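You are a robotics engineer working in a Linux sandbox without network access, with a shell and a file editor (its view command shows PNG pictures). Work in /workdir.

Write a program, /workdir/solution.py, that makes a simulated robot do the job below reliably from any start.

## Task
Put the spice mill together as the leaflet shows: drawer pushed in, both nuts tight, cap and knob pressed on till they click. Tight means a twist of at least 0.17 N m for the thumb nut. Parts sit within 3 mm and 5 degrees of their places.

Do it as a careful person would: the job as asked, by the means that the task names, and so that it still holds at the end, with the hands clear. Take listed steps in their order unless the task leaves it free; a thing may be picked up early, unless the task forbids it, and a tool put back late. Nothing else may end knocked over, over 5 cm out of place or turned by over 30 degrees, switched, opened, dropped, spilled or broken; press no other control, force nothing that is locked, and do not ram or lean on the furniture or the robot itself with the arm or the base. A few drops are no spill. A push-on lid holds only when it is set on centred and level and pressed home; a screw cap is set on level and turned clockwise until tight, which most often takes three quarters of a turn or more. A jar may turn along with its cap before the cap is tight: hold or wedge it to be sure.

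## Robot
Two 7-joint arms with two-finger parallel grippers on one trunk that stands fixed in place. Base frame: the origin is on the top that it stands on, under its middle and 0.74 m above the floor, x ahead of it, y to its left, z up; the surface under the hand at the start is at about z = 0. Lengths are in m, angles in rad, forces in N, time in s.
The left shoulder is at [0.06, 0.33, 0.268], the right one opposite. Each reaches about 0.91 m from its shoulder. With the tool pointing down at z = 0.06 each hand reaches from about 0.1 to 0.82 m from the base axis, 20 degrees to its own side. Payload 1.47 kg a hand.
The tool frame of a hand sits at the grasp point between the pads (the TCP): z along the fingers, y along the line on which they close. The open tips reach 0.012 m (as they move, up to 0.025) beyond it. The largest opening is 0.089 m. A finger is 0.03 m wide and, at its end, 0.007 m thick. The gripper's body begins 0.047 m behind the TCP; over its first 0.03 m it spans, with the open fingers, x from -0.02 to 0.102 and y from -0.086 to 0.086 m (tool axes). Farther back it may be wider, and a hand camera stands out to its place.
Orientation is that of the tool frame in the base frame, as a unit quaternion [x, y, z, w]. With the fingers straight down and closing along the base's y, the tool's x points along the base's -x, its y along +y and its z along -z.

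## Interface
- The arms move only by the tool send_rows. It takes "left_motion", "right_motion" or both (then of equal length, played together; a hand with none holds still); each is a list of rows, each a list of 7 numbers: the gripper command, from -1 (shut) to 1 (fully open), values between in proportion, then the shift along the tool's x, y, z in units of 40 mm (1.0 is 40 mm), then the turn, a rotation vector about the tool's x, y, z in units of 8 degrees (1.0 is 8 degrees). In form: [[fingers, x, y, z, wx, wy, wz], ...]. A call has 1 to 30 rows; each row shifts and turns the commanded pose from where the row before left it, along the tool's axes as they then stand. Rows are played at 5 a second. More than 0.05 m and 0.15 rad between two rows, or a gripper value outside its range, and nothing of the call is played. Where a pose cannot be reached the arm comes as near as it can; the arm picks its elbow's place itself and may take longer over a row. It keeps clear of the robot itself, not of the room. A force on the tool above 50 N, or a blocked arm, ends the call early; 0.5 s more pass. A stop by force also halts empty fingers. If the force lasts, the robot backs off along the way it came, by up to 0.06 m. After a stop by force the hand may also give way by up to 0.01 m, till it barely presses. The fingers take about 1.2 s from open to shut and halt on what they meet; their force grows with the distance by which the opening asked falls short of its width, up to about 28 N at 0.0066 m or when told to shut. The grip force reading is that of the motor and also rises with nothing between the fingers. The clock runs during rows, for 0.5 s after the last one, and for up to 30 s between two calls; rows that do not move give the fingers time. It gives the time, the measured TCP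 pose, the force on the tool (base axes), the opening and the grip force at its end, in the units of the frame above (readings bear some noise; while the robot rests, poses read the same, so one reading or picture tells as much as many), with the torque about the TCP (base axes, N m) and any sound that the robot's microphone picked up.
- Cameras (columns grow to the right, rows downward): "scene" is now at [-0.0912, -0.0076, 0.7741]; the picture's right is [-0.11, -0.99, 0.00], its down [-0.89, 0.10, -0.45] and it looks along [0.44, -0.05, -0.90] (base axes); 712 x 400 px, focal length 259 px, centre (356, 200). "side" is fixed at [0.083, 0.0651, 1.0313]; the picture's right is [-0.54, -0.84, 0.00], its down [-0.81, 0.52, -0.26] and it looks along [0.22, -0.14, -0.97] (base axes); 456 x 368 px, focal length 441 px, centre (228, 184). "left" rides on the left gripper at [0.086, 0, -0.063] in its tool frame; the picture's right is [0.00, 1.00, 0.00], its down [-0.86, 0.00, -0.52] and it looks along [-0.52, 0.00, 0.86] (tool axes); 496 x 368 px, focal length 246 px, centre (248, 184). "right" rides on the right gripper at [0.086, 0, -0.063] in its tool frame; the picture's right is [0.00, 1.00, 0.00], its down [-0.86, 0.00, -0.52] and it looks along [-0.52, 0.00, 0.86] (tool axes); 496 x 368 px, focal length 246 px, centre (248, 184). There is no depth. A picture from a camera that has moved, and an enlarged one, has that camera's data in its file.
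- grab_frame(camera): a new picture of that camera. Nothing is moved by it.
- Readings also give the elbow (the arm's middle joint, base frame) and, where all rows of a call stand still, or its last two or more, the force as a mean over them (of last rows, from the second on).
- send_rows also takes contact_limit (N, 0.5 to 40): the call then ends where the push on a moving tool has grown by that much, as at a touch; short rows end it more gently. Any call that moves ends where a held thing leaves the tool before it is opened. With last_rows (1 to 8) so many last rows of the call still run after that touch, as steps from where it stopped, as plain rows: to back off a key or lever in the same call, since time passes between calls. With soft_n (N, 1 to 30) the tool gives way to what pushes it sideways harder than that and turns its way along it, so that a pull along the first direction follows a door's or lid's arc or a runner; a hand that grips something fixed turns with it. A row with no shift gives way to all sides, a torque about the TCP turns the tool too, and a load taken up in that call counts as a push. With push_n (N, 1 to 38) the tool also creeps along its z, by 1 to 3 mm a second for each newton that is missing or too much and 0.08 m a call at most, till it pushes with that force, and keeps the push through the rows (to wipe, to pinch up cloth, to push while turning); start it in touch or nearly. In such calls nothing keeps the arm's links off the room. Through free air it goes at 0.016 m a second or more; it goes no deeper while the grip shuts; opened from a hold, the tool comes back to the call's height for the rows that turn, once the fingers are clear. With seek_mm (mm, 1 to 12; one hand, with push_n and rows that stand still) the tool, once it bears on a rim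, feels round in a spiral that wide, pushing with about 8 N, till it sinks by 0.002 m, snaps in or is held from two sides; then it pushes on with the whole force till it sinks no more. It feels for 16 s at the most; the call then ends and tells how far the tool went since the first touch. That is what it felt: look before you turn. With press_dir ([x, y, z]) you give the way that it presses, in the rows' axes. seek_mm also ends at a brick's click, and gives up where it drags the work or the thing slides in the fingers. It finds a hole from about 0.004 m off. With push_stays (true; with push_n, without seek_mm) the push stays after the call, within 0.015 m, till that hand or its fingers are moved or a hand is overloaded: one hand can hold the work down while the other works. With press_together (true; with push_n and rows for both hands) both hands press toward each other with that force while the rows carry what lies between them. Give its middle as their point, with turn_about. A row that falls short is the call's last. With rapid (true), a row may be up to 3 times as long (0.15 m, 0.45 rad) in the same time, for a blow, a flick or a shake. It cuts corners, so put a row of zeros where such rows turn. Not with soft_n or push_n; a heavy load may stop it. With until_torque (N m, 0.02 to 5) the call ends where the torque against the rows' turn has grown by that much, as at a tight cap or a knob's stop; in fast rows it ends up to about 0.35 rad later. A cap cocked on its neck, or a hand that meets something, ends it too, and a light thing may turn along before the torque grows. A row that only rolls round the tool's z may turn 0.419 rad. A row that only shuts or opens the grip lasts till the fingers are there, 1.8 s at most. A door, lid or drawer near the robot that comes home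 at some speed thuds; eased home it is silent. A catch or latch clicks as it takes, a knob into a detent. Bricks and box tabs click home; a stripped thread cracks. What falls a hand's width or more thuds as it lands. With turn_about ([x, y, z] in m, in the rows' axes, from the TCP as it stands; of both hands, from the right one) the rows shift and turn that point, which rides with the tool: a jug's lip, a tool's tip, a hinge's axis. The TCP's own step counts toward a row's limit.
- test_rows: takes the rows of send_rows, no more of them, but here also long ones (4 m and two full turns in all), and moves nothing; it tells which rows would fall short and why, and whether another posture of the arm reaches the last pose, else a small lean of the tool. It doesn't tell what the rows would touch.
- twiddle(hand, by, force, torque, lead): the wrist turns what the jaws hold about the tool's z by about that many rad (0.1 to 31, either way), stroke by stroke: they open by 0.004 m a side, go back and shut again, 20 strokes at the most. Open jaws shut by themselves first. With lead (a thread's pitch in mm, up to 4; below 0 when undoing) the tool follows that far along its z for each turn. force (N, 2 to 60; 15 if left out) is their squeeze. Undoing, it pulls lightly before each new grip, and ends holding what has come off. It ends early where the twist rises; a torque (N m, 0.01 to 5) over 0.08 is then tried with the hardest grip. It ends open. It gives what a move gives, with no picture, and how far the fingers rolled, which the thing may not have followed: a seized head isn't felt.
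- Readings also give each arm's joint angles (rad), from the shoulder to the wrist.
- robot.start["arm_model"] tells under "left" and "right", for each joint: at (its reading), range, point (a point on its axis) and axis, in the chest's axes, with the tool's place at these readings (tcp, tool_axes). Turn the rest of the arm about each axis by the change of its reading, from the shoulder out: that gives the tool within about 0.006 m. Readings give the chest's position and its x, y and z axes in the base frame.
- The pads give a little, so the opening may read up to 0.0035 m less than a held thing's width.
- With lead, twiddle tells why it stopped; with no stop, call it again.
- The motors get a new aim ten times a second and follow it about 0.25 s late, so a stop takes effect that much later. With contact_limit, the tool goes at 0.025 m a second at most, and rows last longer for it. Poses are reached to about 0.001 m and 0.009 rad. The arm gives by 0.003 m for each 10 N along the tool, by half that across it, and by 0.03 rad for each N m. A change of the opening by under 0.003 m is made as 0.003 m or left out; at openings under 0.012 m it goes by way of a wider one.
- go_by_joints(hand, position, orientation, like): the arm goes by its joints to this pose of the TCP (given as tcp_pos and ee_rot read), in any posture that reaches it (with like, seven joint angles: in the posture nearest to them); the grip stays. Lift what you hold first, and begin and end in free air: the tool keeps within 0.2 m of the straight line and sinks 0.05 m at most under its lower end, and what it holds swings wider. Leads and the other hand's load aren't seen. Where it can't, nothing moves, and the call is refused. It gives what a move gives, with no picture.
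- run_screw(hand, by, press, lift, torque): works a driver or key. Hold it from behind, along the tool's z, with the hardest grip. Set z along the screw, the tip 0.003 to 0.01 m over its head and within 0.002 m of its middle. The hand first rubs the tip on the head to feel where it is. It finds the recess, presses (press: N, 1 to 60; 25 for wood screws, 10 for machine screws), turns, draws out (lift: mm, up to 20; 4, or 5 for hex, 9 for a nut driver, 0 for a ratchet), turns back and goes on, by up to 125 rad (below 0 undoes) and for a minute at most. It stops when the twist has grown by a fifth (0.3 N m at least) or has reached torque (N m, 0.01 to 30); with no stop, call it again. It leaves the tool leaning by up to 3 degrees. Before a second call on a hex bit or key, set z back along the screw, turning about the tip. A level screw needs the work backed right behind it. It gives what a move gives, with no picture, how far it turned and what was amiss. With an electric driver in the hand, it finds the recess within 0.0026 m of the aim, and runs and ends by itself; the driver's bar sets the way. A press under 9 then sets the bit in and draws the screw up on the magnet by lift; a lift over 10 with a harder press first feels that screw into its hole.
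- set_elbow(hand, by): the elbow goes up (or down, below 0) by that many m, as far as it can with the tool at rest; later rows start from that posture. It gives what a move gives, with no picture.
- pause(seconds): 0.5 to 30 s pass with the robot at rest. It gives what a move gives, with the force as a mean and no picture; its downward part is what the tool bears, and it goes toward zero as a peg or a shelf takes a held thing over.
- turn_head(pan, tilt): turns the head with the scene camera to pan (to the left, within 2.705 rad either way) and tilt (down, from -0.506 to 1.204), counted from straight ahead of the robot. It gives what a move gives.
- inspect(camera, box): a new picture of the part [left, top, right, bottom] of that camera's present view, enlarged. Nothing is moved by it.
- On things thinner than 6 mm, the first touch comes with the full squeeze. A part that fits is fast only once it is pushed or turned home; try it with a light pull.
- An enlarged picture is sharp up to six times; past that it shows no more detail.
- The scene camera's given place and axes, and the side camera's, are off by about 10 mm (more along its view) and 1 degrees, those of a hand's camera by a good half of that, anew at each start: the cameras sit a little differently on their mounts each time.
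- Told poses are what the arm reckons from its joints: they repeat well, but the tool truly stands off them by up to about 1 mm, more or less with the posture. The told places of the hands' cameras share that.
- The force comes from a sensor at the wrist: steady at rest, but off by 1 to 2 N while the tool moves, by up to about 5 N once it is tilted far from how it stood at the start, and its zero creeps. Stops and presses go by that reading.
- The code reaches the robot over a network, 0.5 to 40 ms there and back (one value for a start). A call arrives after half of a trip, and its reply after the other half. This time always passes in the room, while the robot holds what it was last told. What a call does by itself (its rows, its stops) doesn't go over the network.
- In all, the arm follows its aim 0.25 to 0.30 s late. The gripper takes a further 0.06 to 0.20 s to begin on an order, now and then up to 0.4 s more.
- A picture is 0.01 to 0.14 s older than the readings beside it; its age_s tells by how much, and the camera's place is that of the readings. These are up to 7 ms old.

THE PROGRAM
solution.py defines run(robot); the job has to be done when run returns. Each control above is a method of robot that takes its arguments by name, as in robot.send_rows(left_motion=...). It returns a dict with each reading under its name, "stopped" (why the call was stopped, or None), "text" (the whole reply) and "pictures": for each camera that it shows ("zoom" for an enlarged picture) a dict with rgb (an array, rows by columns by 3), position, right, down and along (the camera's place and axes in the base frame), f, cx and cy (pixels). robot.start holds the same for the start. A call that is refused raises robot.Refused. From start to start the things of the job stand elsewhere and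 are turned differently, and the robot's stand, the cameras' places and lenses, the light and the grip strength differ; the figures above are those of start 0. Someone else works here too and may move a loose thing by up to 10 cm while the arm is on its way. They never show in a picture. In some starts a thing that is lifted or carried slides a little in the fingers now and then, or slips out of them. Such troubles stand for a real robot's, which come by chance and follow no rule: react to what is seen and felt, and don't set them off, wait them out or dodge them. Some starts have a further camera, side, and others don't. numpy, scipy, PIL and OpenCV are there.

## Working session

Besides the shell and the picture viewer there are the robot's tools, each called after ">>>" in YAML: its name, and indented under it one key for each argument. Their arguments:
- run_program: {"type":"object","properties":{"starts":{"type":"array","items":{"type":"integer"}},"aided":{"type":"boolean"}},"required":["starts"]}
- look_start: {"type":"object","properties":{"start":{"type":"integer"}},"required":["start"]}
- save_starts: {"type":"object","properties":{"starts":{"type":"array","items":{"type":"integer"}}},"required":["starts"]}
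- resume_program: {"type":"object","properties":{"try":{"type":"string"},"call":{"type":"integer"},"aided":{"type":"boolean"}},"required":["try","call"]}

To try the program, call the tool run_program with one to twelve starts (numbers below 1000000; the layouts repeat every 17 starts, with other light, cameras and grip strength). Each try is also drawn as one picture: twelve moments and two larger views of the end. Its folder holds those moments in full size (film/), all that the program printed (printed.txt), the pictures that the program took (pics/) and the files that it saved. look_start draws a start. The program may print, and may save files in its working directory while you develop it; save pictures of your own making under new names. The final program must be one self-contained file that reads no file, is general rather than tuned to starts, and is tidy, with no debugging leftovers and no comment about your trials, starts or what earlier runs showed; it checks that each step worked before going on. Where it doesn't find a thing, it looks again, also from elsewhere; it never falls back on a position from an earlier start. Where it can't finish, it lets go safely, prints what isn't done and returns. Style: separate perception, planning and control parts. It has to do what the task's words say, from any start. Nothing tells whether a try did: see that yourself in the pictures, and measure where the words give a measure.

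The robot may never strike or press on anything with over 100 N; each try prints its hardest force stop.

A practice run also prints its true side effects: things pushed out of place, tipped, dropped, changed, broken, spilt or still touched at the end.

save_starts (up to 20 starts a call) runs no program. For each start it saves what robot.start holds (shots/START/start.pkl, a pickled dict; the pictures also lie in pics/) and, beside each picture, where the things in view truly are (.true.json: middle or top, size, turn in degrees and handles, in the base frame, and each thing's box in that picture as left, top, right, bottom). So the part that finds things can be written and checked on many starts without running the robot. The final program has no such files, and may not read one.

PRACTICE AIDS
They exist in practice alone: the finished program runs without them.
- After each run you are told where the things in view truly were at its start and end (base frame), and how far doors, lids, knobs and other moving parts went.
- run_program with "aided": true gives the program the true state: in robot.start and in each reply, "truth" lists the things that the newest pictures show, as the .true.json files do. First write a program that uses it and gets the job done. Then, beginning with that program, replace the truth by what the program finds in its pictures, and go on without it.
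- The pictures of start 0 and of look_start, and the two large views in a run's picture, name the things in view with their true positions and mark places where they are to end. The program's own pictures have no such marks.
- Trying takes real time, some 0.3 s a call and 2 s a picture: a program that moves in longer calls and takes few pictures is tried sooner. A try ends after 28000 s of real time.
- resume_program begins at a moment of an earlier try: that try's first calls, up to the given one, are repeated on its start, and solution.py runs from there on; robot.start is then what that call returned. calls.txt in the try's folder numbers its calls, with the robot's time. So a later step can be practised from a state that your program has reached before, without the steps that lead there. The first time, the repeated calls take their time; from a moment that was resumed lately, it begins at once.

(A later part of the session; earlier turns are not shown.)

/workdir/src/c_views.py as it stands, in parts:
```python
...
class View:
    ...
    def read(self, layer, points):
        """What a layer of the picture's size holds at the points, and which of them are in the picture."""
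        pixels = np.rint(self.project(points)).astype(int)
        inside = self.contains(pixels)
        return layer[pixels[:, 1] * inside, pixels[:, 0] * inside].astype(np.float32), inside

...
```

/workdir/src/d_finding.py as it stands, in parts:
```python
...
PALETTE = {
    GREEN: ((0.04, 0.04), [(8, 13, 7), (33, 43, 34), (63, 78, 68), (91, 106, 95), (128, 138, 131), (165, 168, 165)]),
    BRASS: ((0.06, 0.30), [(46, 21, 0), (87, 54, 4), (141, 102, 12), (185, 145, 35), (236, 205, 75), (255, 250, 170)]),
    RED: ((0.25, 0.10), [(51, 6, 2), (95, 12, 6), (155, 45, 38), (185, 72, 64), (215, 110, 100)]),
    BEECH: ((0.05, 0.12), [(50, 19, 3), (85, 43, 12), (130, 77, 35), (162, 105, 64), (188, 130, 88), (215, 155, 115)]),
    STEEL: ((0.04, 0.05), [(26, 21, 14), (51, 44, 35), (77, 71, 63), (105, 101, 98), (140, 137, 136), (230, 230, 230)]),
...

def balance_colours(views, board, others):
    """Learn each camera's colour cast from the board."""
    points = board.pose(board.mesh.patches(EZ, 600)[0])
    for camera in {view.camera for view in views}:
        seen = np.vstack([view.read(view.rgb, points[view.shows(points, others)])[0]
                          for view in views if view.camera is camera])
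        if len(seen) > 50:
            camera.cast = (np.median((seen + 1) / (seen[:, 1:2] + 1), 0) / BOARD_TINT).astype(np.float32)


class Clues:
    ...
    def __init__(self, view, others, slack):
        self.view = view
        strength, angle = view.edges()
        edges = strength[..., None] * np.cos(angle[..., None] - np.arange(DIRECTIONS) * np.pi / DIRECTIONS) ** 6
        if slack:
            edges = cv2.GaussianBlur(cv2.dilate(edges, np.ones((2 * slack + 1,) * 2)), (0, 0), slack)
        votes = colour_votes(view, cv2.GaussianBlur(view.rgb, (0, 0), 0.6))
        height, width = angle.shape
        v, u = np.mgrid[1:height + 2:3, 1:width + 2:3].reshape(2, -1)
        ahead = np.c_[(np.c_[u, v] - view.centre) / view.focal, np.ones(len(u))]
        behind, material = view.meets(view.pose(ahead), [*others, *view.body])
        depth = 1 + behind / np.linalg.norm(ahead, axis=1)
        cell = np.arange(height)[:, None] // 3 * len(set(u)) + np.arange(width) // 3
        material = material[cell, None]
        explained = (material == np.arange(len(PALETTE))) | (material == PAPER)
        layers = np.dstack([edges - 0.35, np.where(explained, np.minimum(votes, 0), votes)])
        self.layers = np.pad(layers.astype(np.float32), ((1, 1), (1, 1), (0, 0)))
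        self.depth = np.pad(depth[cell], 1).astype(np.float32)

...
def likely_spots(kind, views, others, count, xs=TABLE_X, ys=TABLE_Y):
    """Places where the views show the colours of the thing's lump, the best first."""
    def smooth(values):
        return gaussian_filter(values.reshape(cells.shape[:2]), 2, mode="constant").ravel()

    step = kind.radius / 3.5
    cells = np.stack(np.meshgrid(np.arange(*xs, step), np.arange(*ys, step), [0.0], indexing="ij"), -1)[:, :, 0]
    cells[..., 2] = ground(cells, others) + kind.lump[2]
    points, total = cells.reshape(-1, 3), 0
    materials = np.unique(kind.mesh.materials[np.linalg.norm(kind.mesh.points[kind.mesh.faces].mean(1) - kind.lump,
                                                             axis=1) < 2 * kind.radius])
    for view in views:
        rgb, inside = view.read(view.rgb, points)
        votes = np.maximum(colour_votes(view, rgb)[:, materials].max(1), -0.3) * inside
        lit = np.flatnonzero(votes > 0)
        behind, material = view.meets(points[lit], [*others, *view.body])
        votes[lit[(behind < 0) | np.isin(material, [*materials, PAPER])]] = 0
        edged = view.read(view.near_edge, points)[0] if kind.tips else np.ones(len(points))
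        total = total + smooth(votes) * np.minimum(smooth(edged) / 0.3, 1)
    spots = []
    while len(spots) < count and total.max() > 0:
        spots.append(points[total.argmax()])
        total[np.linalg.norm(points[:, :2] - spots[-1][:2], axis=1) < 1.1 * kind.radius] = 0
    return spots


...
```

View /workdir/pics/m.png

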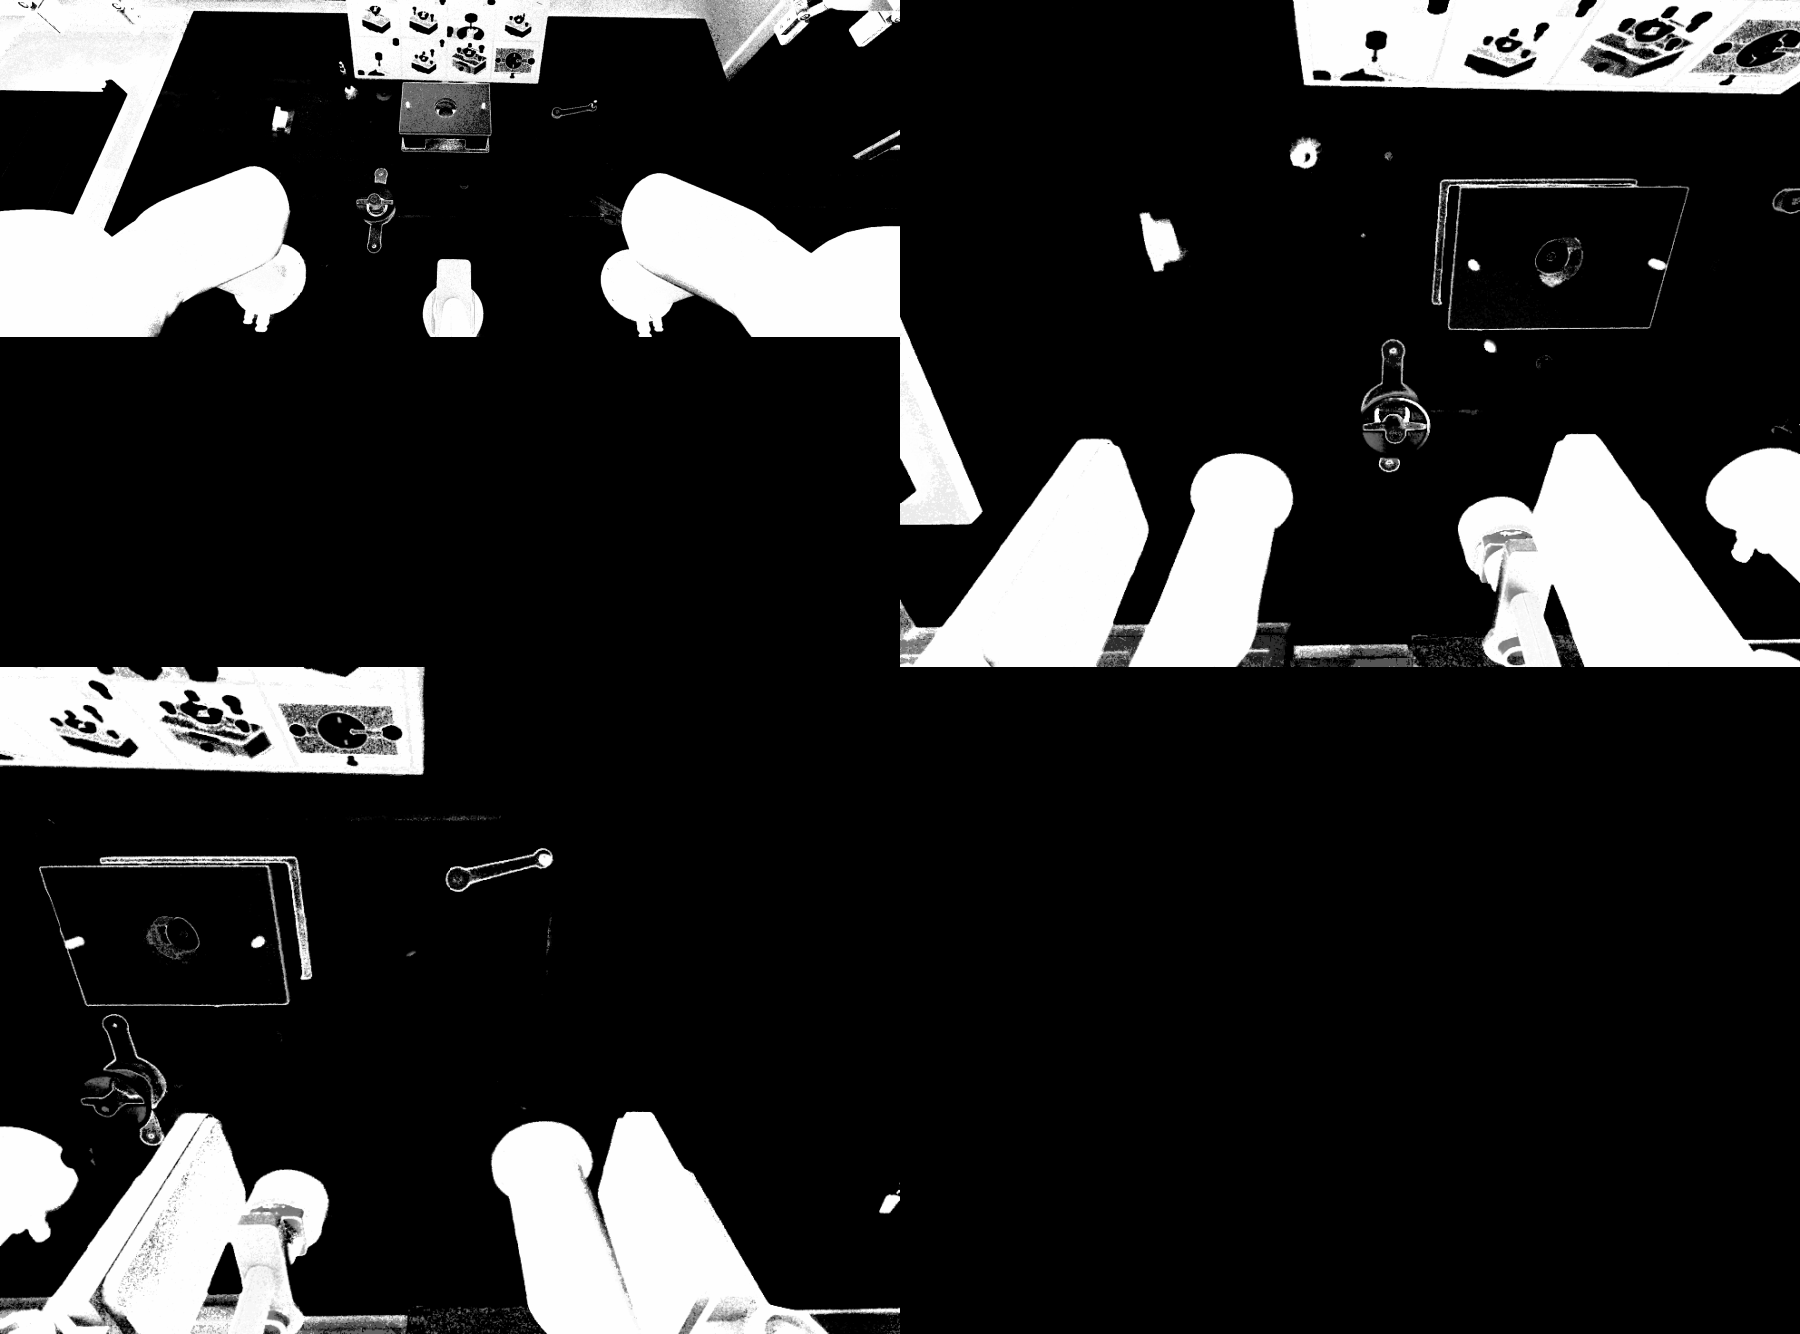

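```bash
cd /workdir; python3 - <<'E'
s=open('src/d_finding.py').read()
s=s.replace('''def balance_colours(''','''def explains(behind, material):
    """Whether a known thing's material accounts for a vote for the other material."""
    return (behind == material) | (behind == PAPER) | (behind == ROBOT) & np.isin(material, (STEEL, GREEN, PAPER))


def balance_colours(''')
s=s.replace('''        material = material[cell, None]
        explained = (material == np.arange(len(PALETTE))) | (material == PAPER)
''','''        explained = explains(material[cell, None], np.arange(len(PALETTE)))
''')
s=s.replace("(behind < 0) | np.isin(material, [*materials, PAPER])]]","(behind < 0) | explains(material[:, None], materials).any(1)]]")
s=s.replace('''    def smooth(values):
        return gaussian_filter(values.reshape(cells.shape[:2]), 2, mode''','''    def smooth(values, width=2):
        return gaussian_filter(values.reshape(cells.shape[:2]), width, mode''')
s=s.replace("total = total + smooth(votes) * np.minimum(smooth(edged) / 0.3, 1)","total = total + (smooth(votes) - 0.8 * smooth(np.maximum(votes, 0), 7)) * np.minimum(smooth(edged) / 0.3, 1)")
open('src/d_finding.py','w').write(s)
E
cd dev; time (python3 surv.py $(seq 0 2 16) > a.txt & python3 surv.py $(seq 1 2 15) > b.txt; wait); sort -n a.txt b.txt
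```

```text
 0 oard:16/0,0.41 flet:5/0,0.27[BAD 35 0 7] case:45/0,0.44[BAD 5 0 180] |0.8 31.2 1.0| pper:50/0,0.58 awer:25/0,0.53[BAD 6 1 3] rank:47/12,0.83(4s) ring:14/3,0.57[BAD 5 11 0] ndle:17/14,0.65(4s) heel:18/8,0.81  nut:29/24,0.67  nut:24/0,0.65 cap:24/0,0.74 knob:26/9,0.72(5s) 29
 1 oard:18/0,0.41[BAD 5 0 180] flet:4/0,0.50[BAD 21 0 179] case:29/0,0.42 |1.4 13.2 1.6| pper:41/0,0.74 awer:33/0,0.73 rank:49/0,0.83(4s) ring:17/4,0.78 ndle:21/19,0.80(4s) heel:18/0,0.86  nut:29/28,0.70  nut:28/0,0.75 cap:18/0,0.82 knob:26/11,0.71(5s) 30
 2 oard:25/0,0.38[BAD 6 0 180] flet:7/0,0.42 case:48/0,0.47 |1.4 5.6 1.2| pper:56/0,0.74 awer:11/0,0.57[BAD 8 13 8] rank:46/7,0.76(3s) ring:23/0,0.85 ndle:19/19,0.83(4s) heel:18/6,0.74  nut:32/0,0.80  nut:21/0,0.77 cap:31/0,0.95 knob:18/0,0.83(5s) 24
 3 oard:15/0,0.36 flet:7/0,0.45 case:26/0,0.32[BAD 5 0 177] |4.2 8.0 0.6| pper:37/0,0.61 awer:24/0,0.70 rank:39/-0,0.62[BAD 4 3 0](4s) ring:3/3,0.37[BAD 395 69 0] ndle:5/5,0.35[BAD 158 37 0](4s) heel:16/6,0.67  nut:26/19,0.66  nut:19/0,0.61 cap:22/0,0.70 knob:22/0,0.68(5s) 26
 4 oard:20/0,0.39 flet:5/0,0.39[BAD 5 0 177] case:38/0,0.44[BAD 10 0 180] |1.3 6.7 7.4| pper:30/0,0.65 awer:26/0,0.57 rank:56/12,0.62(3s) ring:7/1,0.56 ndle:25/7,0.72(4s) heel:14/4,0.63  nut:18/14,0.64  nut:14/0,0.66 cap:16/0,0.58 knob:21/11,0.69(5s) 24
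 5 oard:24/0,0.39 flet:3/0,0.25[BAD 16 0 7] case:48/0,0.52 |4.6 16.8 1.8| pper:48/0,0.64 awer:22/0,0.54[BAD 4 8 1] rank:42/5,0.67(4s) ring:16/8,0.75 ndle:24/18,0.39[BAD 441 8 0](4s) heel:19/6,0.69  nut:29/28,0.71  nut:28/0,0.70 cap:13/0,0.60[BAD 3 16 0] knob:26/8,0.69(4s) 24
 6 oard:18/0,0.38[BAD 65 0 1] flet:1/-1,0.23[BAD 83 0 27] case:34/0,0.40[BAD 10 0 179] |67.9 86.5 1.4| pper:22/0,0.55 awer:24/0,0.50[BAD 8 6 1] rank:20/7,0.54[BAD 5 21 1](3s) ring:6/2,0.41[BAD 482 87 0] ndle:9/7,0.41[BAD 105 97 0](3s) heel:16/5,0.81  nut:29/20,0.69  nut:20/0,0.67 cap:19/0,0.58[BAD 3 14 0] knob:17/10,0.60(4s) 23
 7 oard:13/0,0.30 flet:2/-3,0.28[BAD 31 0 177] case:46/0,0.55[BAD 9 0 180] |0.9 24.6 0.6| pper:53/0,0.80 awer:37/0,0.82 rank:65/13,0.83(4s) ring:20/8,0.87 ndle:21/14,0.41[BAD 352 97 0](3s) heel:20/6,0.80  nut:31/31,0.89  nut:31/0,0.81 cap:29/0,0.92 knob:31/0,0.82(5s) 24
 8 oard:24/0,0.23 flet:4/0,0.31[BAD 51 0 7] case:38/0,0.47 |16.7 50.7 2.1| pper:7/0,0.45[BAD 18 5 0] awer:17/0,0.39[BAD 15 16 5] rank:17/12,0.40[BAD 302 18 48](3s) ring:6/5,0.42[BAD 505 68 0] ndle:23/19,0.40[BAD 269 78 0](3s) heel:9/0,0.62  nut:12/0,0.63  nut:5/4,0.50[BAD 371 68 0] cap:16/0,0.72 knob:9/7,0.33[BAD 668 33 0](4s) 22
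 9 oard:19/0,0.41[BAD 37 0 180] flet:4/-1,0.35[BAD 29 0 7] case:37/0,0.41 |31.2 31.6 1.0| pper:19/0,0.58 awer:15/0,0.46[BAD 9 1 0] rank:43/12,0.62(3s) ring:4/3,0.39[BAD 960 81 0] ndle:6/6,0.40[BAD 760 50 0](3s) heel:8/0,0.60  nut:14/12,0.58  nut:12/0,0.57 cap:6/2,0.59 knob:11/8,0.34[BAD 417 41 0](4s) 22
10 oard:13/0,0.30[BAD 5 0 178] flet:3/0,0.35[BAD 30 0 176] case:41/0,0.45 |4.7 29.6 10.0| pper:16/0,0.42[BAD 5 5 2] awer:16/0,0.38[BAD 17 1 5] rank:34/17,0.58[BAD 5 7 0](3s) ring:9/6,0.47[BAD 6 18 0] ndle:21/17,0.41[BAD 364 88 0](3s) heel:13/0,0.78  nut:4/3,0.56  nut:3/1,0.47 cap:4/0,0.40[BAD 11 4 0] knob:16/11,0.60(4s) 22
11 oard:11/0,0.29[BAD 4 0 179] flet:5/0,0.39[BAD 17 0 6] case:34/0,0.46[BAD 2 0 179] |0.9 19.3 0.5| pper:14/0,0.40[BAD 4 3 5] awer:26/0,0.58 rank:37/-1,0.61(4s) ring:14/3,0.59 ndle:8/7,0.60[BAD 4 6 0](4s) heel:17/7,0.67  nut:30/30,0.72  nut:30/0,0.80 cap:17/0,0.69 knob:17/10,0.76(4s) 24
12 oard:9/0,0.26[BAD 40 0 0] flet:7/0,0.33[BAD 18 0 6] case:22/0,0.36[BAD 11 0 180] |42.8 16.8 3.5| pper:20/0,0.59 awer:13/0,0.46 rank:13/-1,0.38[BAD 319 9 96](4s) ring:4/3,0.42[BAD 9 46 0] ndle:8/6,0.29[BAD 749 53 0](3s) heel:9/0,0.60  nut:10/-8,0.52  nut:-8/-12,0.31[BAD 42 2 0] cap:11/0,0.56 knob:11/11,0.30[BAD 618 47 0](4s) 24
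13 oard:9/0,0.34[BAD 6 0 179] flet:4/-1,0.24[BAD 12 0 172] case:28/0,0.35 |0.9 9.7 5.1| pper:40/0,0.60[BAD 5 1 0] awer:27/0,0.55[BAD 4 2 1] rank:32/0,0.59[BAD 8 10 2](3s) ring:15/6,0.60[BAD 6 15 0] ndle:20/16,0.40[BAD 191 49 0](3s) heel:18/0,0.56[BAD 9 20 0]  nut:24/19,0.68  nut:19/0,0.68 cap:14/0,0.61[BAD 2 15 0] knob:19/13,0.67(5s) 24
14 oard:24/0,0.43[BAD 7 0 179] flet:-0/-1,0.22[BAD 32 0 14] case:40/0,0.50 |10.3 35.7 1.6| pper:26/0,0.59 awer:20/0,0.42[BAD 9 1 1] rank:34/30,0.64(3s) ring:4/1,0.39[BAD 9 5 0] ndle:10/8,0.42[BAD 272 83 0](3s) heel:12/0,0.66  nut:13/0,0.66  nut:11/0,0.64 cap:6/0,0.57[BAD 16 0 0] knob:20/11,0.57(5s) 23
15 oard:21/0,0.43 flet:13/0,0.49 case:43/0,0.50[BAD 7 0 180] |1.1 6.1 0.8| pper:55/0,0.79 awer:24/0,0.69 rank:52/6,0.91(3s) ring:9/7,0.31[BAD 355 100 0] ndle:26/18,0.86(3s) heel:21/0,0.87  nut:31/27,0.83  nut:27/0,0.84 cap:10/0,0.90 knob:26/0,0.81(6s) 25
16 oard:20/0,0.33 flet:8/0,0.27 case:62/0,0.54 |3.6 23.9 1.0| pper:42/0,0.62 awer:25/0,0.69 rank:48/7,0.75(4s) ring:13/1,0.53[BAD 5 7 0] ndle:14/14,0.50(4s) heel:22/0,0.80  nut:27/25,0.65  nut:25/0,0.75[BAD 4 5 0] cap:27/0,0.71[BAD 4 8 0] knob:23/12,0.57[BAD 4 6 0](4s) 27
real	3m39.140s
user	6m50.980s
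sys	0m4.721s
```

```bash
cd /workdir; ls; ls src dev runs; wc -l src/*.py dev/*.py
```

```text
dev
pics
runs
shots
solution.py
src
start0
dev:
a.txt
b.txt
base0.py
base1.py
boot.pkl
boot.py
col.pkl
col.py
colS.pkl
common.py
corr.pkl
corr_007_start0.pkl
corr_007_start17.pkl
dims.py
e1.py
e10.py
e11.py
e2.py
e3.py
e4.py
e5.py
e6.py
e7.py
e8.py
e9.py
exp1.py
exp2.py
exp3.py
exp4.py
exp5.py
exp6.py
fitcase.py
fitdims.py
fitfing.py
fitparts.py
hand0.py
maps.py
mk.sh
mont.py
surv.py
t.py
t2.py
vis.py

runs:
002_start0
003_start0
004_start0
005_start0
006_start7
006_start9
007_start0
007_start17
008_start0
009_start0
010_start0
011_start0
012_start0
013_start0
014_start0
015_start0
016_start0
017_start0
018_start0
019_start0
020_start0
021_start0
022_start10
022_start27
023_start34
023_start35
023_start36
023_start37
023_start38
023_start39
023_start40
023_start41
023_start42
024_start43
024_start44
024_start45
024_start46
024_start47
024_start48
024_start49
024_start50

src:
0_head.py
a_geometry.py
b_models.py
c_views.py
d_finding.py
k_kinematics.py
    10 src/0_head.py
   251 src/a_geometry.py
   174 src/b_models.py
   183 src/c_views.py
   214 src/d_finding.py
    73 src/k_kinematics.py
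    45 dev/base0.py
    90 dev/base1.py
    24 dev/boot.py
    27 dev/col.py
    18 dev/common.py
    37 dev/dims.py
    25 dev/e1.py
    14 dev/e10.py
    31 dev/e11.py
    11 dev/e2.py
    25 dev/e3.py
    24 dev/e4.py
    22 dev/e5.py
    26 dev/e6.py
     9 dev/e7.py
    35 dev/e8.py
    25 dev/e9.py
    19 dev/exp1.py
    20 dev/exp2.py
    24 dev/exp3.py
    38 dev/exp4.py
    25 dev/exp5.py
    16 dev/exp6.py
    26 dev/fitcase.py
    92 dev/fitdims.py
    32 dev/fitfing.py
    45 dev/fitparts.py
    58 dev/hand0.py
    21 dev/maps.py
    12 dev/mont.py
    34 dev/surv.py
     5 dev/t.py
    26 dev/t2.py
    22 dev/vis.py
  1908 total
```

```bash
cd /workdir; cat src/0_head.py src/a_geometry.py
```

```text
"""Put the spice mill together as its leaflet shows."""
import functools
import itertools

import cv2
import numpy as np
from scipy.linalg import block_diag
from scipy.ndimage import gaussian_filter
from scipy.spatial import cKDTree
from scipy.spatial.transform import Rotation
# ======================================================================================
# Geometry: rotations, poses and meshes
# ======================================================================================
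MM = 0.001
DEG = np.pi / 180
EX, EY, EZ = np.eye(3)
CUBE = np.array(list(itertools.product((-1, 1), repeat=3)))


def norm(v):
    return float(np.sqrt(np.dot(v, v)))


def unit(v):
    return np.asarray(v, float) / max(norm(v), 1e-12)


def dots(a, b):
    return np.einsum("...i,...i->...", a, b)


def cross(a, b):
    return a[..., [1, 2, 0]] * b[..., [2, 0, 1]] - a[..., [2, 0, 1]] * b[..., [1, 2, 0]]


def wrap(angle, period=2 * np.pi):
    return (angle + period / 2) % period - period / 2


def heading(angle):
    return np.array([np.cos(angle), np.sin(angle), 0.0])


def azimuth(v):
    return float(np.arctan2(v[1], v[0]))


def turn(vector):
    """Rotation matrix of a rotation vector."""
    return cv2.Rodrigues(np.asarray(vector, float))[0]


def turn_vector(matrix):
    return Rotation.from_matrix(matrix).as_rotvec()


def orthonormal(matrix):
    u, _, v = np.linalg.svd(matrix)
    return u @ v


def turn_between(a, b):
    """The least rotation that takes the direction a to the direction b."""
    a, b = unit(a), unit(b)
    axis = np.cross(a, b)
    if norm(axis) < 1e-9:
        return np.eye(3) if a @ b > 0 else turn(np.pi * unit(np.cross(a, [0.3, 0.8, 0.5])))
    return turn(unit(axis) * np.arctan2(norm(axis), a @ b))


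class Pose:
    """A frame: its origin p and its axes, the columns of R."""

    def __init__(self, p=(0, 0, 0), R=None):
        self.p = np.array(p, float)
        self.R = np.eye(3) if R is None else np.array(R, float)

    def __mul__(self, other):
        return Pose(self.p + self.R @ other.p, self.R @ other.R)

    def __call__(self, points):
        return np.asarray(points, float) @ self.R.T + self.p

    def inverse(self):
        return Pose(-self.p @ self.R, self.R.T)

    def local(self, points):
        return (np.asarray(points, float) - self.p) @ self.R

    def shifted(self, by):
        return Pose(self.p + by, self.R)

    def raised(self, by):
        return Pose(self.p + by * EZ, self.R)

    def turned(self, vector, about=None):
        """Turned by a rotation vector in base axes, about its origin or a given point."""
        R = turn(vector)
        about = self.p if about is None else np.asarray(about, float)
        return Pose(about + R @ (self.p - about), R @ self.R)

    def stepped(self, step):
        return Pose(self.p + step[:3], turn(step[3:6]) @ self.R)

    def step_to(self, other):
        return np.r_[other.p - self.p, turn_vector(other.R @ self.R.T)]

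    def toward(self, other, share):
        return self.stepped(self.step_to(other) * share)

    @property
    def yaw(self):
        return azimuth(self.R[:, 0])

    @property
    def tilt(self):
        return float(np.arccos(np.clip(self.R[2, 2], -1, 1)))


def level(p, yaw=0.0):
    return Pose(p, turn(yaw * EZ))


def lathe(profile, material, at=(0, 0, 0), axis=EZ, sides=32):
    """A solid of revolution; the (r, z) profile, in mm, runs counter-clockwise."""
    angles = np.arange(sides) * 2 * np.pi / sides
    points, rings, faces, materials = [], [], [], []
    for r, z in profile:
        count = sides if r > 0 else 1
        rings.append(len(points) + np.arange(sides) % count)
        points += [(r * np.cos(a), r * np.sin(a), z) for a in angles[:count]]
    for k in range(len(profile)):
        low, high = rings[k], rings[(k + 1) % len(profile)]
        for i in range(sides):
            j = (i + 1) % sides
            for face in ((low[i], low[j], high[j]), (low[i], high[j], high[i])):
                if len(set(face)) == 3:
                    faces.append(face)
                    materials.append(material)
    return (np.array(points) @ turn_between(EZ, axis).T + at) * MM, faces, materials


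def prism(outline, low, high, material):
    """An upright prism over a convex counter-clockwise outline, in mm."""
    n = len(outline)
    points = [(x, y, z) for z in (low, high) for x, y in outline]
    faces = [(0, i + 1, i) for i in range(1, n - 1)] + [(n, n + i, n + i + 1) for i in range(1, n - 1)]
    for i in range(n):
        j = (i + 1) % n
        faces += [(i, j, n + j), (i, n + j, n + i)]
    return np.array(points, float) * MM, faces, [material] * len(faces)


def rounded(xs, ys, radius):
    """The outline of a rectangle with round corners."""
    (x0, x1), (y0, y1) = (np.sort(ends) + [radius, -radius] for ends in (xs, ys))
    return [corner + radius * heading((k + step / 3) * np.pi / 2)[:2]
            for k, corner in enumerate([(x1, y1), (x0, y1), (x0, y0), (x1, y0)]) for step in range(4)]


def squared(solid, radius, half_x, half_y):
    """A lathed solid with its circles of the given radius drawn out to rectangles, in mm."""
    points, faces, materials = solid
    ring = np.isclose(np.hypot(points[:, 0], points[:, 1]), radius * MM)
    points[ring, :2] *= np.array([half_x, half_y]) * MM / np.abs(points[ring, :2]).max(1, keepdims=True)
    return points, faces, materials


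def block(xs, ys, zs, material):
    (x0, x1), (y0, y1) = sorted(xs), sorted(ys)
    return prism([(x0, y0), (x1, y0), (x1, y1), (x0, y1)], *zs, material)


def cylinder(radius, low, high, material, at=(0, 0, 0), bore=0.0, axis=EZ, sides=32):
    return lathe([(bore, low), (radius, low), (radius, high), (bore, high)], material, at, axis, sides)


class Mesh:
    """Solids joined to one body, with the edges and the surface points that pictures show of it."""

    def __init__(self, *solids):
        starts = np.cumsum([0] + [len(s[0]) for s in solids])
        self.points = np.vstack([s[0] for s in solids])
        self.faces = np.vstack([np.array(s[1]) + k for s, k in zip(solids, starts)])
        self.materials = np.concatenate([s[2] for s in solids])
        corners = self.points[self.faces]
        normals = cross(corners[:, 1] - corners[:, 0], corners[:, 2] - corners[:, 0])
        self.areas = np.linalg.norm(normals, axis=1) / 2
        self.normals = normals / np.maximum(2 * self.areas, 1e-15)[:, None]
        self.offsets = dots(self.normals, corners[:, 0])
        ends = np.sort(np.stack([self.faces, np.roll(self.faces, -1, 1)], -1).reshape(-1, 2), 1)
        order = np.lexsort(ends.T)
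        self.edges, self.beside = ends[order[::2]], order.reshape(-1, 2) // 3
        self.creases = dots(*self.normals[self.beside.T]) < np.cos(33 * DEG)
        self.middle = (self.points.min(0) + self.points.max(0)) / 2
        self.corners = self.middle + CUBE * (self.points.max(0) - self.middle)
        self.radius = float(np.linalg.norm(self.points - self.middle, axis=1).max())

    def facing(self, eye):
        return self.normals @ eye > self.offsets

    def cast(self, eye, rays):
        """How far each unit ray from the eye runs till it meets this body, and the material there."""
        lengths, materials = np.full(len(rays), np.inf), np.full(len(rays), -1)
        ahead = self.middle - eye
        near = np.flatnonzero(ahead @ ahead - np.maximum(rays @ ahead, 0) ** 2 < self.radius ** 2
                              if norm(ahead) > self.radius else np.ones(len(rays)))
        front = np.flatnonzero(self.facing(eye)) if len(near) else []
        if len(front) == 0:
            return lengths, materials
        a, b, c = (self.points[self.faces[front]] - eye).transpose(1, 0, 2)
        walls = [cross(*pair).T.astype(np.float32) for pair in ((a, b), (b, c), (c, a))]
        for start in range(0, len(near), 1000):
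            some = near[start:start + 1000]
            chosen = rays[some].astype(np.float32)
            ray, face = np.nonzero((chosen @ walls[0] <= 0) & (chosen @ walls[1] <= 0) & (chosen @ walls[2] <= 0))
            normals = self.normals[front[face]]
            run = dots(normals, a[face]) / np.minimum(dots(normals, rays[some[ray]]), -1e-9)
            order = np.argsort(-run)
            lengths[some[ray[order]]] = run[order]
            materials[some[ray[order]]] = self.materials[front[face[order]]]
        return lengths, materials

    def shows(self, eye, points):
        """Which of the points this body leaves in sight of the eye."""
        lengths = np.linalg.norm(points - eye, axis=1)
        return self.cast(eye, (points - eye) / lengths[:, None])[0] > lengths - 0.4 * MM

    def outline(self, eye, count):
        """Points spread over the edges seen from the eye, their tangents and the length each stands for."""
        front = self.facing(eye)[self.beside]
        rim = front[:, 0] != front[:, 1]
        chosen = np.flatnonzero(rim | (self.creases & front[:, 0]))
        a, b = self.points[self.edges[chosen].T]
        ray = (a + b) / 2 - eye
        seen = np.linalg.norm(cross(b - a, ray), axis=1) / np.linalg.norm(ray, axis=1)
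        total = np.cumsum(seen)
        marks = (np.arange(count) + 0.5) * total[-1] / count
        k = np.searchsorted(total, marks)
        share = 1 - (total[k] - marks) / seen[k]
        points = a[k] + (b - a)[k] * share[:, None]
        shown = self.shows(eye, points)
        self.last = (chosen[k][shown], share[shown])  # DEV
        weights = np.where(rim[chosen[k]], 1.0, 0.5) * total[-1] / count
        return points[shown], (b - a)[k][shown], weights[shown]

    def surface(self, count, areas=None):
        """Points spread evenly over the surface, and the faces that they lie on."""
        total = np.cumsum(self.areas if areas is None else areas)
        face = np.searchsorted(total, (np.arange(count) + 0.5) * total[-1] / count)
        s, t = (np.arange(count)[:, None] * [0.7548777, 0.5698403] % 1).T
        s, t = np.where(s + t > 1, 1 - s, s), np.where(s + t > 1, 1 - t, t)
        a, b, c = self.points[self.faces[face]].transpose(1, 0, 2)
        return a + (b - a) * s[:, None] + (c - a) * t[:, None], face

    def patches(self, eye, count):
        """Points spread over the surface seen from the eye, their materials and the area each stands for."""
        areas = self.areas * np.maximum(self.normals @ unit(eye - self.middle), 0)
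        points, faces = self.surface(count, areas)
        shown = self.shows(eye, points)
        return points[shown], self.materials[faces[shown]], np.full(shown.sum(), areas.sum() / count)
```

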